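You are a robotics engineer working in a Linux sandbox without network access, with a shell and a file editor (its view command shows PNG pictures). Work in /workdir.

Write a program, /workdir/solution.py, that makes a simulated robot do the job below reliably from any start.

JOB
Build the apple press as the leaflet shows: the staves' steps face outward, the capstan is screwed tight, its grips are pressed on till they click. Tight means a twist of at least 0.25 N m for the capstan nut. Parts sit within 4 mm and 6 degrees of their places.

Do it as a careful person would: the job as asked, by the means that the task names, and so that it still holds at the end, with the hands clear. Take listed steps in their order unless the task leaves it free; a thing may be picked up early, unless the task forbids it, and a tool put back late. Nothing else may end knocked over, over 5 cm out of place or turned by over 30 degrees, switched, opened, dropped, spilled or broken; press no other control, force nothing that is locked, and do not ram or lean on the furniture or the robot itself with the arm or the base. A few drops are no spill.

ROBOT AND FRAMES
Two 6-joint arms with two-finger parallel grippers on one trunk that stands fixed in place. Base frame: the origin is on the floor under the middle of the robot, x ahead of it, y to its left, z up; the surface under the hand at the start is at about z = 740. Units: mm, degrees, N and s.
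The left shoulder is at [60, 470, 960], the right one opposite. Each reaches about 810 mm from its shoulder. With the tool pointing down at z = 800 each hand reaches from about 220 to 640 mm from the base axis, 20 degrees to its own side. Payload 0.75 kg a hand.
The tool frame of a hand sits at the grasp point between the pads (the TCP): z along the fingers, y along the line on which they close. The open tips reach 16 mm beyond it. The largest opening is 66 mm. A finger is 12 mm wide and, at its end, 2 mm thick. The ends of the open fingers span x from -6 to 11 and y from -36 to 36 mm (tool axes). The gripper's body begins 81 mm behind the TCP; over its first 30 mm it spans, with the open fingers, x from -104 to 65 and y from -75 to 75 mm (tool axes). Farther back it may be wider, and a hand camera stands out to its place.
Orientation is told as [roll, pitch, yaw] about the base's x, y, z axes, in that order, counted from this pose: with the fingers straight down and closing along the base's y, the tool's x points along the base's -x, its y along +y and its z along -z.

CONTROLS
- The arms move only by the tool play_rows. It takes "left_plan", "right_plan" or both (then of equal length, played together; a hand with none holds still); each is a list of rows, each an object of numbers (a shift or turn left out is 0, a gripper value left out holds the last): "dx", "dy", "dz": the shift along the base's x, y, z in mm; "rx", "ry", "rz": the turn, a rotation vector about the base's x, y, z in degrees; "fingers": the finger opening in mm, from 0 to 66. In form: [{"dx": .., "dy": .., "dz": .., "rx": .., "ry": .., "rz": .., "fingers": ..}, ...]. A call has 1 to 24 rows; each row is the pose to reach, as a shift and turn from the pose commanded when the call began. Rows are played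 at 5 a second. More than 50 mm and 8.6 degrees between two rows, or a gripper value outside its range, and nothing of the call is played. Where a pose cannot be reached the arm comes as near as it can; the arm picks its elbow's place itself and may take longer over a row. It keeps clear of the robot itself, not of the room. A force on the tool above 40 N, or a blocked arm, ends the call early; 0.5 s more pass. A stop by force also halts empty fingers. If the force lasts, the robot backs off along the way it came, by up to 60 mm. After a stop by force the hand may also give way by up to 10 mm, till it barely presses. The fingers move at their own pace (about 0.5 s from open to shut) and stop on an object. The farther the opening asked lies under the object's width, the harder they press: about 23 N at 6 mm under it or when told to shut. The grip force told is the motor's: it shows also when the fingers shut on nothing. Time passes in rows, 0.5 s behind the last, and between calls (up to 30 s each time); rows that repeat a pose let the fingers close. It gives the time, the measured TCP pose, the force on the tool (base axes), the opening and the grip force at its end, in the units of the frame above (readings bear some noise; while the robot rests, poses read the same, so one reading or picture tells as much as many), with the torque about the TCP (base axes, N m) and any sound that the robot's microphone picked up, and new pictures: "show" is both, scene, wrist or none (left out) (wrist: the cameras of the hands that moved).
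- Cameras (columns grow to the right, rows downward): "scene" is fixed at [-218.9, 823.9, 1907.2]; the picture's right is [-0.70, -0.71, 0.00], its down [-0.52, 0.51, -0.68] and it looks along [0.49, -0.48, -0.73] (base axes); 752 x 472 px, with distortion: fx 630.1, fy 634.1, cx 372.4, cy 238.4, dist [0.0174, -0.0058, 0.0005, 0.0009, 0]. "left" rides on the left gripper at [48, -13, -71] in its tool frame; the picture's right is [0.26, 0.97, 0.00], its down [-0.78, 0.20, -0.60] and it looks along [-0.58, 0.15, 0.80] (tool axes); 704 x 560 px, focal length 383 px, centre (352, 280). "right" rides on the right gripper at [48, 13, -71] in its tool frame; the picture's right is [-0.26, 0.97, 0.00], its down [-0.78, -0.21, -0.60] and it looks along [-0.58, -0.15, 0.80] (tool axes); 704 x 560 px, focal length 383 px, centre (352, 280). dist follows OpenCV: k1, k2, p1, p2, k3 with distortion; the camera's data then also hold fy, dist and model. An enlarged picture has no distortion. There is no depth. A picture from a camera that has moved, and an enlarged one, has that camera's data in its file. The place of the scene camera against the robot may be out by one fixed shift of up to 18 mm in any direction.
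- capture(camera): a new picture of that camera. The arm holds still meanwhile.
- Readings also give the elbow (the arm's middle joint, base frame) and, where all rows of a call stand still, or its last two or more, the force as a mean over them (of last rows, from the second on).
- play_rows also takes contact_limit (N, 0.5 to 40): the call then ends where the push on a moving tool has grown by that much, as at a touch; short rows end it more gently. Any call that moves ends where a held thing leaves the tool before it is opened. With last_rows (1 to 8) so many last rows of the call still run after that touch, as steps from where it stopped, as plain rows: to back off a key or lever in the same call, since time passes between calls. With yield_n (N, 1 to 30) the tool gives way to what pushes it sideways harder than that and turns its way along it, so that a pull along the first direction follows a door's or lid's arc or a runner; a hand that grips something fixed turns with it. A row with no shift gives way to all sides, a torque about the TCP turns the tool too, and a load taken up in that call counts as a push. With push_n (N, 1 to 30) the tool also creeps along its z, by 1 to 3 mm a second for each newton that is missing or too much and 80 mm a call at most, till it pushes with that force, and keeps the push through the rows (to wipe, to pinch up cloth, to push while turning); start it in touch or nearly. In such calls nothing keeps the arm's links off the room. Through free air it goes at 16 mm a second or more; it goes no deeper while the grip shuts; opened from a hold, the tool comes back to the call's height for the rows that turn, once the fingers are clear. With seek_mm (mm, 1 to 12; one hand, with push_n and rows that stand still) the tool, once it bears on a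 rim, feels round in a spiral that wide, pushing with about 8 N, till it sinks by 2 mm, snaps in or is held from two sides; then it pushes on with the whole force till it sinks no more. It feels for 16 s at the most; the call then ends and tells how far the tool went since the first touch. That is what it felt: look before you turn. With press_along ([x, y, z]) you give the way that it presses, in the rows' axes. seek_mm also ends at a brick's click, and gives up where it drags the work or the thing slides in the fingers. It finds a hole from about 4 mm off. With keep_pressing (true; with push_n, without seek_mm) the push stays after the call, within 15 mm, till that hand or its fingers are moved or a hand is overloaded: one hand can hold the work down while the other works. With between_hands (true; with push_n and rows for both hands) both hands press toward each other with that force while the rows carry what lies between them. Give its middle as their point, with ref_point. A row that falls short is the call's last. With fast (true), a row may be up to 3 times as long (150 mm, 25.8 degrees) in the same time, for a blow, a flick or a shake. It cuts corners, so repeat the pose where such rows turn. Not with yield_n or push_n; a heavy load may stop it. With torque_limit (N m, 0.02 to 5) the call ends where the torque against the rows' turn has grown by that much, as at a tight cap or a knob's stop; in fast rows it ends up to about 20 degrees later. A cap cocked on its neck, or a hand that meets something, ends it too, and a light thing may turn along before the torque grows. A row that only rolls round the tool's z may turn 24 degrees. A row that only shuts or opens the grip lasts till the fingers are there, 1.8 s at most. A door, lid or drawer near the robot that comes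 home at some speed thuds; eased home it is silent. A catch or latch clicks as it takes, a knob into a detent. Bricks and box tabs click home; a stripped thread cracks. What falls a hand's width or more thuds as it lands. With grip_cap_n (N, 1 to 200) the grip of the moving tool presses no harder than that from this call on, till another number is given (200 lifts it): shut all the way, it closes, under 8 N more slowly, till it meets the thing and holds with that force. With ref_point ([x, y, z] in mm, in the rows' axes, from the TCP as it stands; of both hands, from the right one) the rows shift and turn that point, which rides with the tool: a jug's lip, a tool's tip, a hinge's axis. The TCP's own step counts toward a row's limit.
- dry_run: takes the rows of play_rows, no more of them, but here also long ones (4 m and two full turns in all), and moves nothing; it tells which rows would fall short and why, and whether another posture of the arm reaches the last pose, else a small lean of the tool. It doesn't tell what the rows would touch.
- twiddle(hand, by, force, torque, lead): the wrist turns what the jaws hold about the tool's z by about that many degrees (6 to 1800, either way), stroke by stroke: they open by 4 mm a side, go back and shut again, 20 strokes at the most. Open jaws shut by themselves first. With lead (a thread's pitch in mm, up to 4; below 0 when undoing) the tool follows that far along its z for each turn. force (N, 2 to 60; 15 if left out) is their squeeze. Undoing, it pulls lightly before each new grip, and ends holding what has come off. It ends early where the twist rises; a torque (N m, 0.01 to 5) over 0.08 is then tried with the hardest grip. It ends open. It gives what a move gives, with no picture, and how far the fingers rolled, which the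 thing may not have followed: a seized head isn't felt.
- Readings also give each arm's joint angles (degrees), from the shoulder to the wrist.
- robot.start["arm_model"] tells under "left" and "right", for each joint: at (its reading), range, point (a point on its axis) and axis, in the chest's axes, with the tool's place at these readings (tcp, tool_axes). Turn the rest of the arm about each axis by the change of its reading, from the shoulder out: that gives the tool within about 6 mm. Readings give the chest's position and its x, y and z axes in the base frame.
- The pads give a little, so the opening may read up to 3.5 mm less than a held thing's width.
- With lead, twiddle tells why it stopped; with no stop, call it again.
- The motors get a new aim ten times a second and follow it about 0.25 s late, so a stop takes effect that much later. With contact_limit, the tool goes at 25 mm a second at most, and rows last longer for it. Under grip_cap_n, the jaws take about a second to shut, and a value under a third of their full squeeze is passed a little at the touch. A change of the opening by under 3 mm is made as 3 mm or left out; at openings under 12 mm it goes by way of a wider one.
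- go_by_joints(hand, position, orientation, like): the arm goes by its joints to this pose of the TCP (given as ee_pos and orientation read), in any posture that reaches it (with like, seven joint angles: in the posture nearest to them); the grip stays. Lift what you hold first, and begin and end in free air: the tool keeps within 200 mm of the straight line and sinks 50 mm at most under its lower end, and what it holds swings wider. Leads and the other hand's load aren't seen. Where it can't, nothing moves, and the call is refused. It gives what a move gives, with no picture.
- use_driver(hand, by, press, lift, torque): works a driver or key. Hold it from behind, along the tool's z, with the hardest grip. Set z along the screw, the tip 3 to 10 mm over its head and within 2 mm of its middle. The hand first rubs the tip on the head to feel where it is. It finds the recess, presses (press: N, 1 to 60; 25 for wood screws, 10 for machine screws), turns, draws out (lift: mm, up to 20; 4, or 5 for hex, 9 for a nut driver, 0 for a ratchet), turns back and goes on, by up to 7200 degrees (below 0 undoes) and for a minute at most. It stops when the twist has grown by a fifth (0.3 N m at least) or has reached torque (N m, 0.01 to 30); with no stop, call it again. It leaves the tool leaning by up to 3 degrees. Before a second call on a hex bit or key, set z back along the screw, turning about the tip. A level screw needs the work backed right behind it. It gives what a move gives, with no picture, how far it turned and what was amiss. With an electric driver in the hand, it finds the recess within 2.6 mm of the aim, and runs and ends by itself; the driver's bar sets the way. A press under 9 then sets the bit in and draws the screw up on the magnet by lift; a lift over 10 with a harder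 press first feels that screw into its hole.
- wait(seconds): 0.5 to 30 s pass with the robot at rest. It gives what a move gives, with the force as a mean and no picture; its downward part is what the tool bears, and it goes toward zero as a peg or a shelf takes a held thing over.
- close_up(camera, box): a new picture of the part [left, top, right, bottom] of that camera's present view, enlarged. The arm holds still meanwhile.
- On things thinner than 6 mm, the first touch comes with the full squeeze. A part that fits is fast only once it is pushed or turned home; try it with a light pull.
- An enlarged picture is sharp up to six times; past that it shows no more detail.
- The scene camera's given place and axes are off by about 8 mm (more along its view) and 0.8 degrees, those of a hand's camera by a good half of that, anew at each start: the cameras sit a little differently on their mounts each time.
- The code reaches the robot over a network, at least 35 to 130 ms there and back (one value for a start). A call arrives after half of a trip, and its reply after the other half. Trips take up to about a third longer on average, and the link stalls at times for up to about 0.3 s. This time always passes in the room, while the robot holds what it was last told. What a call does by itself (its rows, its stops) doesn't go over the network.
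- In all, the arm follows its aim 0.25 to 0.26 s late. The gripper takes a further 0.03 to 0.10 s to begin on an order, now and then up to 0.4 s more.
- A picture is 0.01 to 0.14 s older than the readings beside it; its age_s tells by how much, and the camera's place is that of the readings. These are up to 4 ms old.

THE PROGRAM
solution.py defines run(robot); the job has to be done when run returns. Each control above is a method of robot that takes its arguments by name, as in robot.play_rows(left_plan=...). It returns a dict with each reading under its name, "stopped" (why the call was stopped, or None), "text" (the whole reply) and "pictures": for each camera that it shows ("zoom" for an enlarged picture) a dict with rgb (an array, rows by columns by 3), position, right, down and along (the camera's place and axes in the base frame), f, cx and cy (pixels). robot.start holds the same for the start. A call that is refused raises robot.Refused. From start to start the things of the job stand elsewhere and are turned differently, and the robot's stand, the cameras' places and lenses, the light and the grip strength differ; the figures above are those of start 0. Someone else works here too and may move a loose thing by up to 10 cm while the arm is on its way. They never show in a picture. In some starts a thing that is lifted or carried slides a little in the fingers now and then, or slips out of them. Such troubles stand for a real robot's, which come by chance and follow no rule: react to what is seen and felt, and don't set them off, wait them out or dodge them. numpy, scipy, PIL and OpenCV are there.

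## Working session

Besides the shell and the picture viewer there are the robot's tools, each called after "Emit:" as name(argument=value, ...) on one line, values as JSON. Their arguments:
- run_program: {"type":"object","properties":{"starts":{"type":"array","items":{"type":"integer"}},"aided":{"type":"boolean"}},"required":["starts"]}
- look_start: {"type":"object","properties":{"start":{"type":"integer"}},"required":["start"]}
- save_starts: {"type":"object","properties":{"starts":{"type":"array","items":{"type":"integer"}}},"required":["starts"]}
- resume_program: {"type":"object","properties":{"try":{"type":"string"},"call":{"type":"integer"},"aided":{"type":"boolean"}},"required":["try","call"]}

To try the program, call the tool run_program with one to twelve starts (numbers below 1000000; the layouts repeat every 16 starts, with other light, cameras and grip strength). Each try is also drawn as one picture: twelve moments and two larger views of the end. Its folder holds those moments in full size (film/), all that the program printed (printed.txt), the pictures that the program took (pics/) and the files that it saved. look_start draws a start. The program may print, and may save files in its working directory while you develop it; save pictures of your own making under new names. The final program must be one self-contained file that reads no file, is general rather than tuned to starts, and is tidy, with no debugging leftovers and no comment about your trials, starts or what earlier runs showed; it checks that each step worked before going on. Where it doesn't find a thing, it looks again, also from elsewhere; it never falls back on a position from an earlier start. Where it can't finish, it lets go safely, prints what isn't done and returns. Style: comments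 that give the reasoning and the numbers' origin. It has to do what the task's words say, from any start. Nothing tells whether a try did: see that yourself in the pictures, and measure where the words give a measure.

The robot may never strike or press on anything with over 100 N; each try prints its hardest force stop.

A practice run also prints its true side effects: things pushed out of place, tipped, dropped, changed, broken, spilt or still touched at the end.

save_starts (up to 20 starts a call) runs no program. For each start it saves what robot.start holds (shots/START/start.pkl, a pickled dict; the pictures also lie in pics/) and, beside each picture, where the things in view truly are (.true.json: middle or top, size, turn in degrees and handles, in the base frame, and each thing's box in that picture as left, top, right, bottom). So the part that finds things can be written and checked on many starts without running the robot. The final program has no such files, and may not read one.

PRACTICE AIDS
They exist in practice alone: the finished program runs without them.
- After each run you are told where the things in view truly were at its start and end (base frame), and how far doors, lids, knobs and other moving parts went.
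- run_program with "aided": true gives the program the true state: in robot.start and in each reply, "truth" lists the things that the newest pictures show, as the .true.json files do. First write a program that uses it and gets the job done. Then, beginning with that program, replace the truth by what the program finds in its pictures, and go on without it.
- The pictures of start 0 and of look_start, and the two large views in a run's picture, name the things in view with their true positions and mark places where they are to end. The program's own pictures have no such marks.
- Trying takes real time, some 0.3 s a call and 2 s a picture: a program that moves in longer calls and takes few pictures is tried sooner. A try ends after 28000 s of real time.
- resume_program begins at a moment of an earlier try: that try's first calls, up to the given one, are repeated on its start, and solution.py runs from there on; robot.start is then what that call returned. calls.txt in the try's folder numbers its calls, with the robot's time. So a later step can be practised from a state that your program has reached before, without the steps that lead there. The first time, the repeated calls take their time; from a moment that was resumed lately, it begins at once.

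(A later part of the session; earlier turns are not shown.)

```bash
cd /workdir; cat src/50_kin* src/55_arm* src/60_space*
```

```text
# ---------------------------------------------------------------- arm geometry

class Geometry:
    """One arm: waist, shoulder, elbow, then a ball wrist of roll, pitch and spin."""

    ELBOW_SET = np.arctan2(60, 300)  # the upper arm runs 300 mm up and 60 mm forward

    def __init__(self, start, hand):
        model = start["arm_model"][hand]
        points = np.array(model["point"])
        self.shoulder = np.round(start["chest position"]) + points[1]
        self.upper, self.fore = np.hypot(300, 60), round(norm(points[5] - points[3]))
        self.hand = norm(points[5] - model["tcp"])
        self.mount = camera_mount(hand)

    def links(self, joints):
        """Frames at the shoulder, elbow and wrist (before and after its pitch), and the tool's."""
        waist, lift, bend, roll, pitch, spin = np.moveaxis(np.asarray(joints), -1, 0)
        shoulder = shift(*self.shoulder) @ turn(2, waist) @ turn(1, lift + self.ELBOW_SET)
        elbow = shoulder @ shift(z=self.upper) @ turn(1, bend - self.ELBOW_SET)
        wrist = elbow @ shift(z=self.fore) @ turn(2, roll)
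        palm = wrist @ turn(1, pitch)
        return shoulder, elbow, wrist, palm, palm @ turn(2, spin) @ shift(z=self.hand)

    def tool(self, joints):
        return self.links(joints)[-1]

    def joints(self, tool):
        """Elbow up and wrist bent forward. Out of reach, the elbow comes out straight."""
        x, y, z = np.moveaxis(tool[..., :3, 3] - tool[..., :3, 2] * self.hand - self.shoulder, -1, 0)
        cosine = (x * x + y * y + z * z - self.upper ** 2 - self.fore ** 2) / (2 * self.upper * self.fore)
        bend, waist = np.arccos(np.clip(cosine, -1, 1)), np.arctan2(y, x)
        lift = np.arctan2(np.hypot(x, y), z) - np.arctan2(self.fore * np.sin(bend), self.upper + self.fore * np.cos(bend))
        rest = inverse(turn(2, waist) @ turn(1, lift + bend)) @ tool
        return np.stack([waist, lift - self.ELBOW_SET, bend + self.ELBOW_SET, np.arctan2(rest[..., 1, 2], rest[..., 0, 2]),
                         np.arccos(np.clip(rest[..., 2, 2], -1, 1)), np.arctan2(rest[..., 2, 1], -rest[..., 2, 0])], -1)

    def jacobian(self, joints):
        shoulder, elbow, wrist, palm, tool = self.links(joints)
        axes = np.array([UP, shoulder[:3, 1], elbow[:3, 1], wrist[:3, 2], palm[:3, 1], tool[:3, 2]])
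        points = np.array([link[:3, 3] for link in (shoulder, shoulder, elbow, wrist, wrist, wrist)])
        return np.r_[np.cross(axes, tool[:3, 3] - points).T, axes.T]


def read_tool(reply, hand):
    rotation = Rotation.from_euler("xyz", reply[hand + "_orientation"], degrees=True).as_matrix()
    return pose(rotation, reply[hand + "_ee_pos"]) @ TOOL_DOWN


def read_camera(data):
    rotation = Rotation.from_matrix(np.c_[data["right"], data["down"], data["along"]])
    return pose(rotation.as_matrix(), data["position"])


class Calibration:
    """Where the arms, their cameras and the press base truly are.

    Each joint reads wrong by a constant of a few degrees, and each camera sits a few
    millimetres off its stated place. Views of the base from many postures give both.
    """

    def __init__(self, geometry, base_guess):
        self.geometry, self.views = geometry, []
        # Per hand six joint offsets and the camera's shift and turn; then the base's place and yaw.
        self.guess = np.r_[np.zeros(24), base_guess, 0]
        self.doubt = np.r_[np.tile(np.r_[np.array([1.5, 0.8, 0.8, 2.5, 2.2, 2.5]) * DEG, [3.0] * 3, [0.3 * DEG] * 3], 2), 25, 25, 3, 8 * DEG]
        self.values, self.covariance = self.guess.copy(), np.diag(self.doubt ** 2)

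    def expect(self, spot):
        self.guess[24:26] = self.values[24:26] = spot[:2]

    def count(self, hand):
        return sum(view[0] == hand for view in self.views)

    def forget(self, hand):
        self.views = [view for view in self.views if view[0] != hand]
        self.solve()

    def offsets(self, hand, values=None):
        return (self.values if values is None else values)[12 * HANDS.index(hand):][:6]

    def mount(self, hand, values=None):
        return self.geometry[hand].mount @ nudge((self.values if values is None else values)[12 * HANDS.index(hand):][6:12])

    def base(self, values=None):
        values = self.values if values is None else values
        return shift(*values[24:27]) @ turn(2, values[27])

    def read_joints(self, hand, data):
        """The joint readings at which a picture was taken."""
        return self.geometry[hand].joints(read_camera(data) @ inverse(self.geometry[hand].mount))

    def camera(self, hand, readings, values=None):
        return self.geometry[hand].tool(readings + self.offsets(hand, values)) @ self.mount(hand, values)

    def base_doubt(self, hand, readings):
        """How far the base may seem to lie from its place in a picture, as a covariance."""
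        def seen(values):
            return inverse(self.camera(hand, readings, values)) @ self.base(values)

        back = inverse(seen(self.values))
        slopes = np.stack([step_of(back @ seen(self.values + 1e-4 * row)) / 1e-4 for row in np.eye(28)], -1)
        return slopes @ self.covariance @ np.swapaxes(slopes, -1, -2) + spread(0.4, 0.4, 0.4, 0.1, 0.1, 0.1)

    def add(self, hand, readings, base_in_camera, covariance):
        """Take in a view and throw out the one that then fits worst, if it fits badly; says whether all were kept."""
        whiten = np.linalg.inv(np.linalg.cholesky(covariance + spread(0.15, 0.15, 0.15, 0.04, 0.04, 0.04)))
        self.views.append((hand, readings, base_in_camera, whiten))
        self.solve()
        misfits = norm(self.misfits(self.values))
        if misfits.max() < 7:
            return True
        del self.views[misfits.argmax()]
        self.solve()
        return False

    def misfits(self, values):
        """Per view, how far the base seems off its place, in standard deviations."""
        result = np.zeros((len(self.views), 6))
        for hand in HANDS:
            own = [k for k, view in enumerate(self.views) if view[0] == hand]
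            if own:
                readings, seen, whiten = (np.array([self.views[k][item] for k in own]) for item in (1, 2, 3))
                steps = step_of(inverse(self.camera(hand, readings, values) @ seen) @ self.base(values))
                result[own] = (whiten @ steps[..., None])[..., 0]
        return result

    def solve(self):
        solution = least_squares(lambda values: np.r_[self.misfits(values).ravel(), (values - self.guess) / self.doubt],
                                 self.values, x_scale=self.doubt, method="lm")
        self.values, self.covariance = solution.x, np.linalg.inv(solution.jac.T @ solution.jac)


# ---------------------------------------------------------------- moving a soft arm

OPEN = 66.0


class Stopped(Trouble):
    """The robot ended a move by itself."""


class Friction:
    """How far a joint's aim must lie beyond the place where it is to stop.

    A joint sags with its load, and sticks within a band that widens with the load. The
    figures come from slow moves up and down; each settled move refines them.
    """

    def __init__(self):
        # Per joint, in degrees: sag per N m, band, band per N m, and a rest that follows what is carried.
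        self.values = np.array([[0, 0.12, 0, 0], [-0.185, 0.73, 0.062, 0], [-0.14, 0.25, 0.08, 0],
                                [0, 0.12, 0, 0], [-0.5, 0.2, 0, 0], [0, 0.15, 0, 0]]) * DEG
        doubt = np.array([[0, 0.04, 0, 0.02], [0.02, 0.15, 0.015, 0.08], [0.04, 0.1, 0.02, 0.08],
                          [0, 0.05, 0, 0.05], [0.3, 0.06, 0, 0.05], [0, 0.05, 0, 0.05]]) * DEG
        self.covariance = doubt[:, :, None] ** 2 * np.eye(4)

    @staticmethod
    def terms(load, way):
        return np.stack([load, way, way * abs(load), np.ones_like(load)], -1)

    def lead(self, load, way):
        return dot(self.terms(load, way), self.values)

    def learn(self, load, way, lead, noise):
        for joint in np.nonzero(way)[0]:
            terms, covariance = self.terms(load, way)[joint], self.covariance[joint]
            covariance[3, 3] += (0.015 * DEG) ** 2
            variance = terms @ covariance @ terms + noise[joint] ** 2
            surprise = lead[joint] - terms @ self.values[joint]
            if surprise ** 2 < 12 * variance:
                gain = covariance @ terms / variance
                self.values[joint] += gain * surprise
                covariance -= np.outer(gain, gain) * variance


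class Arm:
    """One arm, commanded in true joint angles."""

    # Readings kept well inside the joints' ranges, away from a straight elbow or wrist,
    # and from postures in which the hand comes near its own arm.
    LOWEST = np.array([-110, -40, 33, -165, 14, -168]) * DEG
    HIGHEST = np.array([110, 69, 145, 165, 114, 168]) * DEG
    # N m per radian that a joint trails its aim, and how many N m friction leaves unsure. The
    # lag tells a push far better than the force reading does, which is 20 N out along a stretched arm.
    STIFFNESS = np.array([110, 310, 410, 50, 115, 18.0])
    UNSURE = np.array([0.4, 2.0, 1.5, 3.0, 0.4, 1.0])

    def __init__(self, robot, hand, calibration, heard):
        self.robot, self.hand, self.calibration, self.heard = robot, hand, calibration, heard
        self.geometry, self.friction = calibration.geometry[hand], Friction()
        self.reply = {key: value for key, value in robot.start.items() if key.startswith(hand)}
        self.aim = read_tool(self.reply, hand)  # the pose last commanded, from which rows count
        self.anchored = False  # whether that pose is truly known
        self.held = None  # a part, with its pose in the tool's frame

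    @property
    def offsets(self):
        return self.calibration.offsets(self.hand)

    @property
    def readings(self):
        return self.geometry.joints(read_tool(self.reply, self.hand))

    @property
    def joints(self):
        return self.readings + self.offsets

    @property
    def tool(self):
        return self.geometry.tool(self.joints)

    @property
    def gap(self):
        return self.reply[self.hand + "_finger_gap"]

    def allows(self, joints, slack=0.0):
        return ((joints - self.offsets > self.LOWEST - slack) & (joints - self.offsets < self.HIGHEST + slack)).all(-1)

    def strain(self, joints):
        """A cost that grows toward the limits; a nearly straight elbow is the least exact."""
        room = np.minimum(joints - self.offsets - self.LOWEST, self.HIGHEST - joints + self.offsets)
        return dot(np.exp(-np.maximum(room, 0) / (np.array([6, 4, 12, 10, 8, 8]) * DEG)), [1, 1, 2, 1, 1.5, 1])

    def load(self, joints):
        """Gravity's torque on each joint in N m, from rough masses in kg."""
        shoulder, elbow, wrist, palm, tool = self.geometry.links(joints)
        at = [link[..., :3, 3] for link in (shoulder, elbow, wrist, tool)]
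        masses = [(1, 0.8, 0.3 * at[0] + 0.7 * at[1]), (2, 0.75, 0.38 * at[1] + 0.62 * at[2]),
                  (4, 0.75, 0.57 * at[2] + 0.43 * at[3]), (4, self.held.kind.mass if self.held else 0, at[3])]
        result = np.zeros(np.shape(joints))
        for joint, link in ((1, shoulder), (2, elbow), (4, palm)):
            for last, mass, centre in masses:
                if last >= joint:
                    result[..., joint] += 9.81e-3 * mass * dot(np.cross(UP, centre - link[..., :3, 3]), link[..., :3, 1])
        return result

    def note(self, reply):
        self.reply.update({key: value for key, value in reply.items() if key.startswith(self.hand)})
        self.heard.update(re.findall("[a-z]+", str(reply.get("heard") or "")))

    def anchor(self):
        """Command the present pose outright, since rows count from a pose that no reading tells."""
        aim = self.geometry.tool(self.readings + self.friction.lead(self.load(self.joints), np.zeros(6)))
        angles = Rotation.from_matrix((aim @ TOOL_DOWN)[:3, :3]).as_euler("xyz", degrees=True)
        with suppress(self.robot.Refused):  # then it is tried again before the next move
            self.note(self.robot.go_by_joints(hand=self.hand, position=aim[:3, 3].tolist(), orientation=angles.tolist(),
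                                              like=list(self.reply[self.hand + "_joint angles"])))
            self.aim, self.anchored = aim, True

    def play(self, path, ways, fingers=None):
        """Play true joint angles as rows, each led by what friction asks for the way that its joints go."""
        if not self.anchored:
            self.anchor()
        aims = []
        for aim in self.geometry.tool(path - self.offsets + self.friction.lead(self.load(path), ways)):
            last = aims[-1] if aims else self.aim
            step = step_of(inverse(last) @ aim)
            pieces = int(max(norm(step[:3]) / 48, norm(step[3:]) / (8.3 * DEG))) + 1
            aims += [last @ nudge(step * k / pieces) for k in range(1, pieces + 1)]
        for first in range(0, len(aims), 24):
            rows = []
            for aim in aims[first:first + 24]:
                change = np.r_[aim[:3, 3] - self.aim[:3, 3], step_of(aim @ inverse(self.aim))[3:] / DEG]
                rows.append(dict(zip(("dx", "dy", "dz", "rx", "ry", "rz"), change.tolist())))
                if fingers is not None:
                    rows[-1]["fingers"] = float(fingers)
            reply = self.robot.play_rows(**{self.hand + "_plan": rows})
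            self.note(reply)
            self.aim = aim
            if reply["stopped"] or "out of reach" in reply["text"]:
                self.aim, self.anchored = read_tool(reply, self.hand), False
                raise Stopped(f"the {self.hand} arm was stopped: {reply['stopped'] or 'out of reach'}")

    def follow(self, path, fingers=None, free=True, hold=2):
        """Go along joint angles, one row each, and rest with the aim in the middle of the sticking band.

        An aim left at the band's edge would let the arm creep on. Only a free move teaches
        the friction model.
        """
        start = self.joints
        steps = np.diff(np.r_[[start], path], axis=0)
        ways = np.clip(steps / (0.02 * DEG), -1, 1)
        path = np.r_[[start], path, np.repeat(path[-1:], hold + 1, 0)]
        ways = np.r_[0.8 * ways[:1], ways, np.repeat(ways[-1:], hold, 0), np.zeros((1, 6))]
        lead = self.friction.lead(self.load(path[-1]), ways[-2])
        self.play(path, ways, fingers)
        if free:
            went = (self.joints - path[max(len(path) - hold - 6, 0)]) * ways[-2]
            # Each call's aim comes out some 0.35 mm and 0.15 degrees off.
            noise = np.sqrt(np.linalg.inv(self.geometry.jacobian(path[-1])) ** 2 @ np.repeat([0.35, 0.15 * DEG], 3) ** 2)
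            way = np.where((went > 0.03 * DEG) & (abs(ways[-2]) == 1), ways[-2], 0)
            self.friction.learn(self.load(path[-1]), way, lead + path[-1] - self.joints, noise + 0.03 * DEG)

    def travel(self, corners, fingers=None, speed=30.0):
        """Go through joint-space corners, easing in and out of each leg; speed is in mm a row."""
        last = self.joints
        path = [] if fingers is None or abs(fingers - self.gap) < 2 else [last] * 2
        for corner in corners:
            rows = int(1.5 * self.distance(last, corner) / speed) + 2
            path += [last + (corner - last) * (1 - np.cos(np.pi * k / rows)) / 2 for k in range(1, rows + 1)]
            last = corner
        self.follow(np.array(path), fingers)

    @staticmethod
    def distance(first, second):
        """About how far the hand's parts travel between two postures."""
        return norm((second - first) * [600, 600, 400, 260, 260, 200])

    def line(self, tool, speed):
        """Joint angles along a straight line to a tool pose, and which of them the arm can get to."""
        step = step_of(inverse(self.tool) @ tool)
        rows = int((norm(step[:3]) + 100 * norm(step[3:])) / speed) + 1
        path = self.geometry.joints(self.tool @ nudge(step * np.arange(1, rows + 1)[:, None] / rows))
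        return path, np.minimum.accumulate(self.allows(path, np.array([5, 1, 5, 6, 6, 4]) * DEG))

    def slide(self, tool, speed=8.0, free=True):
        path, possible = self.line(tool, speed)
        if not possible.all():
            raise Trouble(f"the {self.hand} arm can't reach that far")
        self.follow(path, free=free)

    def rise(self, height, speed=8.0):
        """Go straight up, as far as the arm can."""
        path, possible = self.line(shift(z=height) @ self.tool, speed)
        if possible.any():
            self.follow(path[possible], free=False)

    def settle(self, tool, point=np.zeros(3), within=0.6, tries=4):
        """Correct till a point that rides with the tool is over its place; height may be off by more."""
        def error():
            return norm((place(self.tool, point[None]) - place(tool, point[None]))[0] * [1, 1, 0.4])

        for _ in range(tries):
            if error() < within and norm(step_of(inverse(tool) @ self.tool)[3:]) < 0.6 * DEG:
                break
            self.follow(self.geometry.joints(tool)[None])
        if error() > within + 4:
            self.anchored = False
            raise Trouble(f"the {self.hand} hand stays {error():.0f} mm off its aim")

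    def set_fingers(self, opening, rows=3):
        self.play(np.repeat(self.joints[None], rows, 0), np.zeros((rows, 6)), opening)

    def levers(self, point):
        """N m on each joint for a newton along x, y and z at a point that rides with the tool."""
        jacobian = self.geometry.jacobian(self.joints)
        return (jacobian[:3] + np.cross(jacobian[3:].T, self.tool[:3, :3] @ point).T) / 1000

    def push(self, point, force):
        """Aim so far past the present posture that a point which can't move pushes with this force, and no other way."""
        aim = self.joints + force @ self.levers(point) / self.STIFFNESS
        self.play(np.repeat(aim[None], 6, 0), np.zeros((6, 6)))

    def felt(self, point, aim):
        """The force with which a point pushes, from how far the joints trail an aim."""
        levers = self.levers(point) / self.UNSURE
        return np.linalg.solve(levers @ levers.T + np.eye(3) / 30 ** 2, levers @ ((aim - self.joints) * self.STIFFNESS / self.UNSURE))


# ---------------------------------------------------------------- free space

class Relief:
    """The height of everything on the table, on a 1 mm grid, and the same grown sideways by several reaches."""

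    CORNER, SIZE = np.array([150, -900]), np.array([850, 1750])
    REACHES = np.array([0, 1, 2, 3, 4, 6, 8, 11, 15, 20, 25])
    FAR = 25.0

    def __init__(self, table, things):
        self.table = table
        top = np.zeros(self.SIZE[::-1], np.int16)  # in quarter millimetres
        faces = [place(frame, shape.faces[shape.normals @ frame[2, :3] > 0.01]) for shape, frame in things]
        for face in sorted(np.concatenate(faces), key=lambda face: face[:, 2].max()):
            corners = np.round((face[:, :2] - self.CORNER) * 16).astype(np.int32)
            cv2.fillConvexPoly(top, corners, max(int(4 * (face[:, 2].max() - table)), 0), shift=4)
        layers = []
        for reach in range(self.REACHES[-1] + 1):
            if reach in self.REACHES:
                layers.append(top)
            top = cv2.dilate(top, cv2.getStructuringElement(cv2.MORPH_RECT if reach % 2 else cv2.MORPH_CROSS, (3, 3)))
        self.layers = cv2.merge(layers).reshape(-1, len(layers))

    def cells(self, points):
        index = np.clip(points[..., :2] - self.CORNER + 0.5, 0, self.SIZE - 1).astype(np.int32)
        return index[..., 1] * self.SIZE[0] + index[..., 0]

    def height(self, points, layer=0):
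        return self.table + self.layers[self.cells(points), layer] / 4

    def clearance(self, points):
        """Each point's distance from the nearest thing, up to FAR; below zero inside one."""
        cells, level = self.cells(points), points[..., 2] - self.table
        near = level - self.layers[cells, -1] / 4 < self.FAR
        above = (level[near, None] - self.layers[cells[near]] / 4).astype(np.float32)
        beside = np.hypot(np.maximum(above[:, 1:], 0), (self.REACHES[:-1] + 0.5).astype(np.float32)).min(1)
        result = np.full(level.shape, self.FAR)
        result[near] = np.minimum(np.minimum(above[:, 0], beside), self.FAR)
        return result

    def shows(self, eyes, points):
        """Whether the line from each point to its eye runs free."""
        heading = unit(eyes - points)[..., None, :]
        along = points[..., None, :] + heading * np.r_[8:60:5, 60:200:9][:, None]
        return (along[..., 2] > self.height(along)).all(-1)


class Around:
    """The room round a part, which a height map would fill in under it."""

    def __init__(self, relief, part):
        self.relief, self.part = relief, part

    def clearance(self, points):
        local, shape = place(inverse(self.part.frame), points), self.part.kind.shape
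        near, result = norm(local - shape.middle) < shape.radius + 8, self.relief.clearance(points)
        result[near] = np.minimum(result[near], self.part.kind.skin.query(local[near], distance_upper_bound=8)[0] - 2)
        return result


class Body:
    """Points on an arm and what it carries, to try against a relief."""

    def __init__(self, arm):
        self.arm = arm
        self.fingers = np.concatenate([finger.surface(5.0)[0] + [0, side * 1e-3, 0] for finger, side in zip(FINGERS, (1, -1))])
        self.palm = palm_shape(arm.hand).surface(11.0)[0]
        self.forearm = box(-28, 28, -32, 32, -200, 25).surface(22.0)[0]

    def room(self, relief, joints, gap):
        """At each posture, the fingers' clearance and that of the rest. The farther from the fingertips, the more room is kept."""
        gap = np.broadcast_to(gap, len(joints))
        if len(joints) > 300:  # in portions, to spare memory
            return np.hstack([self.room(relief, joints[k:k + 300], gap[k:k + 300]) for k in range(0, len(joints), 300)])
        _, _, wrist, _, tool = self.arm.geometry.links(joints)
        fingers = self.fingers + np.sign(self.fingers[:, 1:2]) * [0, 0.5, 0] * gap[:, None, None]
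        near, far = ((relief.clearance(place(tool, points)) - 0.03 * np.maximum(-points[..., 2], 0)).min(-1)
                     for points in (fingers, self.palm))
        return near, np.minimum(far, relief.clearance(place(wrist, self.forearm)).min(-1) - 8)

    def clearance(self, relief, joints, gap, cargo=np.zeros((0, 3))):
        """The least clearance at each posture, with points that the hand carries.

        The lowest 30 mm over the table count as taken, since a part may have been moved there unseen.
        """
        points = place(self.arm.geometry.tool(joints), np.r_[cargo, [TIP]])
        return np.min([*self.room(relief, joints, gap), relief.clearance(points).min(-1),
                       points[..., 2].min(-1) - relief.table - 30], 0)

    def route(self, relief, goal, gap, cargo=np.zeros((0, 3)), margin=16.0):
        """Corners of a free way in joint space, from a road map whose legs are tried only when used."""
        arm, start = self.arm, self.arm.joints
        ends = np.array([start, goal])
        tight = self.clearance(relief, ends, gap, cargo) - 1.5

        def free(first, second):
            path = first + (second - first) * np.linspace(0, 1, int(arm.distance(first, second) / 12) + 3)[:, None]
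            # Near an end that is itself in a tight place, the margin starts from what there is.
            needed = np.minimum((tight + 0.2 * arm.distance(path[:, None], ends)).min(1), margin)
            return (self.clearance(relief, path, gap, cargo) >= needed).all()

        if free(start, goal):
            return [goal]
        raised = [arm.geometry.joints(shift(z=rise) @ arm.geometry.tool(ends)) for rise in (30, 60, 100, 150, 220)]
        between = start + (goal - start) * RANDOM.uniform(-0.1, 1.1, (300, 1)).clip(0, 1)
        between += (RANDOM.normal([0, -12, 3, 0, -4, 0], [8, 12, 14, 12, 14, 14], (300, 6))
                    * RANDOM.uniform(0.3, 1.5, (300, 1)) * DEG)
        nodes = np.concatenate(raised + [between])
        nodes = nodes[arm.allows(nodes)]
        nodes = np.r_[ends, nodes[self.clearance(relief, nodes, gap, cargo) > margin]]
        cost, tried = arm.distance(nodes[:, None], nodes) + 60, set()
        cost[0, 1] = np.inf
        for _ in range(500):
            before = dijkstra(cost, indices=0, return_predecessors=True)[1]
            chain = [1]
            while chain[0] > 0:
                chain.insert(0, before[chain[0]])
            if chain[0] < 0:
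                break
            for leg in zip(chain, chain[1:]):
                if leg not in tried and not free(*nodes[list(leg)]):
                    cost[leg] = np.inf
                    break
                tried.add(leg)
            else:
                return list(nodes[chain[1:]])
        raise Trouble(f"the {arm.hand} arm finds no free way")


def finger_occluders(tool, gap):
    """The fingers, a little nearer to the camera and to each other than they are, so that their edges are hidden too."""
    return [(finger, tool @ shift(0.6, side * (gap / 2 - 0.7), 0.7)) for finger, side in zip(FINGERS, (1, -1))] + [
        (finger, tool @ shift(0.6, side * (gap / 2 + 0.7), 0.7)) for finger, side in zip(FINGERS, (1, -1))]


def vantage_points(arm, targets, distances, elevations, count=4000):
    """Random reachable postures whose camera has one of the targets in the part of its picture above the fingers."""
    targets = np.atleast_2d(targets)
    targets = targets[RANDOM.integers(len(targets), size=count)]
    bearing, roll = RANDOM.uniform(-np.pi, np.pi, (2, count))
    looking = (pose(position=targets) @ turn(2, bearing) @ turn(1, (90 + RANDOM.uniform(*elevations, count)) * DEG)
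               @ turn(2, roll) @ shift(z=-RANDOM.uniform(*distances, count)))
    cameras = looking @ turn(1, RANDOM.normal(0, 4, count) * DEG) @ turn(0, -RANDOM.uniform(12, 22, count) * DEG)
    joints = arm.geometry.joints(cameras @ inverse(arm.calibration.mount(arm.hand)))
    return joints[arm.allows(joints)]


def in_view(arm, joints, points, relief=None):
    """Per posture and point, whether the camera would show it past the open fingers."""
    mount, tools = arm.calibration.mount(arm.hand), arm.geometry.tool(joints)
    in_tool = place(inverse(tools), points)
    local = place(inverse(mount), in_tool)
    # The picture spans 0.92 and 0.73 of the distance to either side; a margin is left for the arm's errors.
    seen = (abs(local[..., 0]) < 0.85 * local[..., 2]) & (abs(local[..., 1]) < 0.67 * local[..., 2])
    for finger, frame in finger_occluders(np.eye(4), OPEN - 6)[:2]:
        seen[seen] = ~finger.hides(mount[:3, 3] - frame[:3, 3], in_tool[seen] - frame[:3, 3])
    if relief:
        posture, point = np.nonzero(seen)
        seen[seen] = relief.shows((tools @ mount)[posture, :3, 3], points[point])
    return seen
```

```bash
cd /workdir; cat src/70_cell*
```

```text
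# ---------------------------------------------------------------- the work cell

TABLE = 740.0  # as told; the calibration says where it truly is
# The part of the table in the arms' reach, from the press, which is bolted to its middle.
NEAR_CORNER, FAR_CORNER = np.array([-240, -640]), np.array([330, 560])
# The blue top, in tiles since a face that reaches behind a camera isn't drawn; and the wooden rim.
TABLE_TOP = sum((roofs(x, x + 70, np.arange(-636, 600, 79), np.arange(-557, 640, 79), -BOWL_FLOOR) for x in range(-152, 410, 70)),
                roofs(-222, -152, np.arange(-636, 600, 79), np.arange(-557, 640, 79), -BOWL_FLOOR))
TABLE_RIM = roofs([-260, -260], [-222, 500], [-680, -680], [680, -636], 0.5 - BOWL_FLOOR)
WALL = -830.0  # to the right of the press
LEAFLET_HEIGHT = 290.0
# The robot keeps its hands off its stand and its arms' feet, as dry runs show; 20 mm are added for the readings' errors.
STAND = roofs(0, [195, 230, 230], [-900, -590, 350], [850, -350, 590], [865, 900, 900])
# What there is to find, the largest first, since each find is masked out of the next search.
PARTS = {BOARD: 1, STRAINER: 1, HOOP: 1, NUT: 1, SPACER: 2, COLLAR: 1, GRIP: 2, STAVE: 8}


class Part:
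    def __init__(self, kind, frame):
        self.kind, self.frame = kind, frame

    @property
    def middle(self):
        return place(self.frame, self.kind.shape.middle[None])[0]

    def overlaps(self, other):
        """Whether the two surfaces cut through each other, as two fits to one thing do."""
        gaps = KDTree(place(other.frame, other.kind.points)).query(place(self.frame, self.kind.points))[0]
        return np.mean(gaps < 4) > 0.2


class Cell:
    """The two arms, and what is known of the things around them."""

    def __init__(self, robot):
        self.robot = robot
        self.calibration = Calibration({hand: Geometry(robot.start, hand) for hand in HANDS}, [500, 50, TABLE + BOWL_FLOOR])
        self.heard = set()  # the words for the sounds that the microphone picked up
        self.arms = {hand: Arm(robot, hand, self.calibration, self.heard) for hand in HANDS}
        self.bodies = {hand: Body(arm) for hand, arm in self.arms.items()}
        self.shots = deque(maxlen=60)  # the latest pictures, as they came
        self.away = set()
        self.rack = None
        self.last_seen = {}  # per kind, where one of its parts went missing
        self.loose, self.built = [], []  # built parts have their poses in the base's frame
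        # Till the table has been looked at, all of it counts as taller than the press, and its far side as tall as the leaflet.
        self.blocks = roofs([200, 680], 1000, -900, 850, [TABLE + 200, TABLE + LEAFLET_HEIGHT])
        self.remap()

    @property
    def base(self):
        return self.calibration.base()

    @property
    def table(self):
        return self.base[2, 3] - BOWL_FLOOR

    def things(self, without=()):
        """Shape and pose of the press as it stands, the rack and the loose parts."""
        return ([(BASE, self.base)] + [(RACK, self.rack)] * (self.rack is not None)
                + [(part.kind.shape, self.base @ part.frame) for part in self.built if part not in without]
                + [(part.kind.shape, part.frame) for part in self.loose if part not in without])

    def relief_of(self, things):
        wall = roofs(0, 1200, -1200, max(self.base[1, 3] + WALL, -895), 1700)
        return Relief(self.table, things + [(self.blocks + wall + STAND, np.eye(4))])

    def remap(self):
        self.relief = self.relief_of(self.things())

    # ---- moving and looking

    def go(self, arm, joints, fingers=None):
        """Bring an arm to a posture, with the other one out on its own side."""
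        for other in self.arms.values():
            if other is not arm:
                self.withdraw(other)
        self.away.discard(arm.hand)
        self.move(arm, joints, fingers, 25 if arm.held else 35)

    def withdraw(self, arm):
        if arm.hand not in self.away:
            self.move(arm, np.array([0, -18, 98, 0, 85, 0]) * DEG, None if arm.held else OPEN, 40)
            self.away.add(arm.hand)

    def move(self, arm, joints, fingers, speed):
        """Go by a free way. The fingers take their new opening first, once they are clear of what they would sweep."""
        body = self.bodies[arm.hand]
        if fingers is not None and abs(fingers - arm.gap) > 2:
            heights = np.arange(0, 80, 10)
            postures = arm.geometry.joints(shift(z=heights) @ arm.tool)
            room = np.min([body.room(self.relief, postures, gap)[0] for gap in np.linspace(arm.gap, fingers, 5)], 0)
            if room[0] < 5:
                arm.rise(heights[room.clip(None, 8).argmax()])
        cargo = place(arm.held.frame, arm.held.kind.points) if arm.held else np.zeros((0, 3))
        arm.travel(body.route(self.relief, joints, arm.gap if fingers is None else fingers, cargo), fingers, speed)

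    def shoot(self, arm):
        data = self.robot.capture(camera=arm.hand)["pictures"][arm.hand]
        self.shots.append((arm.hand, data, arm.gap))
        return self.picture(*self.shots[-1])

    def picture(self, hand, data, gap):
        camera = self.calibration.camera(hand, self.calibration.read_joints(hand, data))
        return Picture(data, camera, finger_occluders(camera @ inverse(self.calibration.mount(hand)), gap))

    def free_postures(self, arm, joints, count):
        joints = joints[arm.strain(joints) < 1.0][:count]
        return joints[self.bodies[arm.hand].clearance(self.relief, joints, OPEN) > 15]

    def nearest(self, arm, joints):
        joints = self.free_postures(arm, joints[np.argsort(arm.distance(joints, arm.joints))], 200)
        if not len(joints):
            raise Trouble(f"the {arm.hand} camera can't get a view")
        return joints[0]

    # ---- calibration

    def red_disc(self, picture):
        """The place where the picture looks most like the red base, and the share of the base that shows there."""
        grid = level_grid([265, -600], [800, 600], TABLE + BOWL_FLOOR + 15, 4)
        pixels = picture.project(grid)
        red, blue, _ = cv2.split(picture.image.colours(pixels))
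        evidence = sample(picture.clear, pixels) * (1.5 * ((red > 0.6) & (abs(blue) < 0.45 * red)) - 0.5)
        patch = cv2.getStructuringElement(cv2.MORPH_ELLIPSE, (51, 51)).astype(np.float32)
        share = cv2.filter2D(evidence, -1, patch / patch.sum(), borderType=cv2.BORDER_CONSTANT)
        best = np.unravel_index(share.argmax(), share.shape)
        return grid[best], share[best]

    def find_base(self):
        """Roughly where the base is, from the first pictures or else from looks along the table."""
        pictures = [self.picture(hand, self.robot.start["pictures"][hand], OPEN) for hand in HANDS]
        spot, share = max(map(self.red_disc, pictures), key=lambda found: found[1])
        for y in (100, -100, 300, -300, 450, -450):
            if share > 0.25:
                self.calibration.expect(spot)
                return
            arm = self.arms["left" if y > 0 else "right"]
            self.go(arm, self.nearest(arm, vantage_points(arm, [480, y, TABLE], (380, 480), (50, 90))), OPEN)
            spot, share = self.red_disc(self.shoot(arm))
        raise Trouble("the press base isn't to be seen")

    def calibrate(self, arm):
        """Look at the base, each time from where the calibration is least sure, till it predicts what is seen."""
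        calibration, hand, misses = self.calibration, arm.hand, 0
        for _ in range(24):
            good = calibration.count(hand)
            rim = place(self.base, np.array([[75.0, 0, 20], [-75, 0, 20], [0, 75, 20], [0, -75, 20]]))
            joints = vantage_points(arm, rim.mean(0), (240, 430), (36, 88), 12000)
            joints = self.free_postures(arm, joints[in_view(arm, joints, rim).all(1)], 150)
            if not len(joints):
                raise Trouble(f"the {hand} camera can't get a view of the base")
            doubts = np.sqrt(np.trace(calibration.base_doubt(hand, joints - arm.offsets)[:, :3, :3], axis1=1, axis2=2))
            if good >= 7 and doubts.max() < 1.0:
                return
            self.go(arm, joints[np.argmax(np.log(doubts) - arm.distance(joints, arm.joints) / (4000 if good else 300))], OPEN)
            picture = self.shoot(arm)
            guess, doubt = self.base, calibration.base_doubt(hand, arm.readings)
            if not good:
                spot, share = self.red_disc(picture)
                guess, doubt = pose(guess[:3, :3], np.r_[spot[:2], guess[2, 3]]), spread(8, 8, 16, 3.5, 3.5, 7)
                if not calibration.views and share > 0.25:
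                    calibration.expect(spot)
            seen = any(self.sight_base(picture, guess, doubt, tries) for tries in (1500, 6000))
            misses = 0 if seen else misses + 1
            if misses >= 3 and good < 4:  # an early view must have been wrong
                calibration.forget(hand)
        if calibration.count(hand) < 6:
            raise Trouble(f"the {hand} arm couldn't be calibrated on the base")

    def sight_base(self, picture, guess, doubt, tries=1000):
        """Fit the base in the latest picture and, if half its edges are found, add that to the calibration."""
        hand, data, _ = self.shots[-1]
        fit = fit_shape(BASE, [picture], guess, doubt, True, tries)
        if fit.share < 0.5 or fit.count < 100:
            return False
        fit = refine(BASE, [picture], fit.frame, fit.frame, spread(5, 5, 5, 3, 3, 3), (0.8, 0.6, 0.6), True)
        return self.calibration.add(hand, self.calibration.read_joints(hand, data), inverse(picture.frame) @ fit.frame, fit.covariance)

    # ---- keeping track of the table

    @property
    def area(self):
        return self.base[:2, 3] + NEAR_CORNER, self.base[:2, 3] + FAR_CORNER

    def missing(self):
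        """How many parts of each kind are unaccounted for."""
        held = [arm.held for arm in self.arms.values() if arm.held]
        return Counter(PARTS) - Counter(part.kind for part in self.loose + self.built + held)

    def best_view(self, targets, distances, elevations, worth):
        """Go to the posture, of either arm, whose view is worth most for its way, and give the picture; None if none is worth anything."""
        choices = []
        for arm in self.arms.values():
            joints = self.free_postures(arm, vantage_points(arm, targets, distances, elevations), 100)
            eyes = (arm.geometry.tool(joints) @ self.calibration.mount(arm.hand))[:, :3, 3]
            cost = arm.distance(joints, arm.joints) / 2000 + 0.3 * (arm.hand in self.away)
            choices += [(value, arm, posture) for value, posture in zip(worth(arm, joints, eyes) / (1 + cost), joints)]
        value, arm, posture = max(choices, key=lambda choice: choice[0], default=(0, None, None))
        if value <= 0:
            return None
        self.go(arm, posture, OPEN)
        return self.shoot(arm)

    def scan(self, points, pictures):
        """Add to the pictures till they show nearly all of these points from well above."""
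        relief = self.relief if self.rack is not None else Relief(self.table, self.things())
        wanted = points[:, 2] > relief.height(points)

        def well_seen(eyes):
            return (norm(eyes - points) < 560) & (unit(eyes - points)[..., 2] > 0.66)

        def shown(picture):
            return picture.sees(points) & well_seen(picture.eye) & relief.shows(picture.eye, points)

        def worth(arm, joints, eyes):
            return (in_view(arm, joints, points, relief) & well_seen(eyes[:, None]) & wanted).sum(1) - len(points) / 200

        for picture in pictures:
            wanted &= ~shown(picture)
        for _ in range(24):
            picture = wanted.any() and self.best_view(points[wanted], (300, 480), (50, 90), worth)
            if not picture:
                break
            pictures.append(picture)
            wanted &= ~shown(picture)

    def surround(self, spot, pictures, count):
        """Pictures that show a spot from nearby and from different sides. Those lacking are taken, and added to the others."""
        points, chosen = spot + RANDOM.uniform(-25, 25, (20, 3)), []
        points[:, 2] = np.maximum(points[:, 2], self.relief.height(points) + 8)

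        def value(seen, eyes):
            fresh = np.min([angle_between(eyes - spot, other.eye - spot) for other in chosen] + [np.full(eyes.shape[:-1], 0.8)], 0)
            return seen.mean(-1) * fresh / 0.8 * np.minimum(280 / norm(eyes - spot), 1)

        def worth(arm, joints, eyes):
            return value(in_view(arm, joints, points, self.relief), eyes) - 0.1

        for _ in range(count):
            values = [value(picture.sees(points) & self.relief.shows(picture.eye, points), picture.eye) for picture in pictures]
            if max(values, default=0) > 0.5:
                chosen.append(pictures[np.argmax(values)])
            elif picture := self.best_view(spot, (230, 400), (45, 90), worth):
                pictures.append(picture)
                chosen.append(picture)
        return chosen

    def survey(self):
        """The first look over the whole table, to which the calibration's pictures add much."""
        points = level_grid(*self.area, self.table + 10, 30).reshape(-1, 3)
        pictures = [self.picture(*shot) for shot in self.shots]
        for _ in range(3):
            self.scan(points, pictures)
            self.find_rack(pictures)
            if self.rack is not None:
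                self.relief = Relief(self.table, self.things())  # without the blocks that were only assumed
                self.observe(pictures)
                self.find_blocks(pictures)
                return
            pictures = []
        raise Trouble("the stave rack isn't to be seen")

    def find_rack(self, pictures):
        pictures = [picture.covered(self.things()) for picture in pictures]
        for frame in candidates(FULL_RACK, pictures, *self.area, Relief(self.table, self.things()), 2):
            fit = measure(FULL_RACK, pictures, frame, 5, 4)
            if fit:
                self.rack = fit.frame
                self.loose += [Part(STAVE, self.rack @ spot) for spot in RACK_PLACES]
                return

    def find_blocks(self, pictures):
        """Wherever no picture shows bare table and no known thing explains it, something as tall as the leaflet stands."""
        low, high = self.area
        grid = level_grid([self.base[0, 3] + 120, low[1] + 30], high + [150, 110], self.table, 5)
        painted, view = paint_map([picture.covered([]) for picture in pictures], "table", grid)
        bare = cv2.morphologyEx(((painted > 0.5) & (view > 0)).any(0).astype(np.uint8), cv2.MORPH_OPEN, np.ones((3, 3)))
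        hidden = (bare == 0) & (Relief(self.table, self.things()).height(grid, 8) <= self.table)
        hidden = cv2.morphologyEx(hidden.astype(np.uint8), cv2.MORPH_OPEN, np.ones((11, 11)))
        hidden = cv2.dilate(hidden, np.ones((3, 3)))
        hidden[-1] = 1
        # Each strip of the table counts as blocked from its first hidden point to the far edge.
        x, y, _ = grid[hidden.argmax(0), np.arange(grid.shape[1])].T
        self.blocks = roofs(x - 2.5, 1000, y - 2.5, y + 2.5, self.table + LEAFLET_HEIGHT)
        self.remap()

    def observe(self, pictures, measured=None):
        """Bring the parts that lie flat on the table, but for one just measured, up to date; says whether any has gone or turned up."""
        before, unseen = list(self.loose), []
        for part in (part for part in before if part is not measured and part.kind is not STAVE):
            views = [paint_share(part.kind, picture.covered(self.things([part])), part.frame, "table") for picture in pictures]
            bare = [bare for bare, visible in views if visible > 0.6]
            if not bare:
                unseen.append(part)
            elif min(bare) > 0.45:
                self.lose(part)
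        pictures = [picture.covered(self.things() + [(TABLE_RIM, self.base)]) for picture in pictures]
        for kind in (kind for kind in PARTS if kind is not STAVE):
            # A part that isn't in view where it was may have been moved into view.
            moved = [part for part in unseen if part.kind is kind]
            count = self.missing()[kind] + len(moved)
            frames = candidates(kind, pictures, *self.area, self.relief, count + 2) if count else []
            for fit in sorted(filter(None, (measure(kind, pictures, frame, 4, 6) for frame in frames)), key=lambda fit: -fit.share):
                part = Part(kind, fit.frame)
                if fit.share < 0.56 or not (self.missing()[kind] or moved) or any(part.overlaps(other) for other in self.loose):
                    continue
                if not self.missing()[kind]:
                    moved.sort(key=lambda other: -norm(other.middle - part.middle))
                    self.loose.remove(moved.pop())
                self.loose.append(part)
                pictures = [picture.covered([(kind.shape, fit.frame)]) for picture in pictures]
        if self.loose != before:
            self.remap()
        return self.loose != before

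    def lose(self, part):
        self.loose.remove(part)
        self.last_seen[part.kind] = part.middle
        self.remap()

    def clues(self, kind, pictures):
        return [Clues(picture, kind, self.things(), (TABLE_TOP, self.base)) for picture in pictures]

    def search(self, kind, reaches):
        """Look for a missing part, however it lies, in ever wider squares round its last place; says whether it was found."""
        near = self.last_seen.get(kind, self.base[:3, 3])
        near = np.r_[np.clip(near[:2], *self.area), min(near[2], self.relief.height(near, 8) + 10)]
        pictures, tried = [], []
        self.surround(near, pictures, 3)
        for reach in reaches:
            low, high = np.clip([near[:2] - reach, near[:2] + reach], *self.area)
            points = level_grid(low, high, 0.0, 30).reshape(-1, 3)
            points[:, 2] = np.minimum(self.relief.height(points, 4) + 8, self.table + 200)
            self.scan(points, pictures)
            # Among things of its own paint a part may show nothing but its edges, so its last place is always tried.
            for spot in suspects(kind, self.clues(kind, pictures), self.relief, low, high, 3) + [near]:
                if all(norm((spot - other)[:2]) > 25 for other in tried):
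                    tried.append(spot)
                    if self.pin_down(kind, spot, pictures):
                        return True
        return False

    def pin_down(self, kind, spot, pictures):
        """Find a part's pose near a spot. A doubtful find gets further pictures."""
        for count in (3, 5):
            clues = self.clues(kind, self.surround(spot, pictures, count))
            views = [clue.picture.covered(self.things()) for clue in clues]
            fits = [fit_any_way(kind, views, frame) for frame in hunt(kind, clues, self.relief, spot)] if len(clues) > 1 else []
            merit, fit = max(((plausibility(kind, clues, self.relief, fit), fit) for fit in fits), key=lambda pair: pair[0], default=(0, None))
            if merit < 0.3:
                break
            part = Part(kind, fit.frame)
            if merit > 0.55 and norm(part.middle - spot) < 60 or merit > 0.45 and count > 3:
                self.loose.append(part)
                self.remap()
                return True
            spot = part.middle
        return False
```

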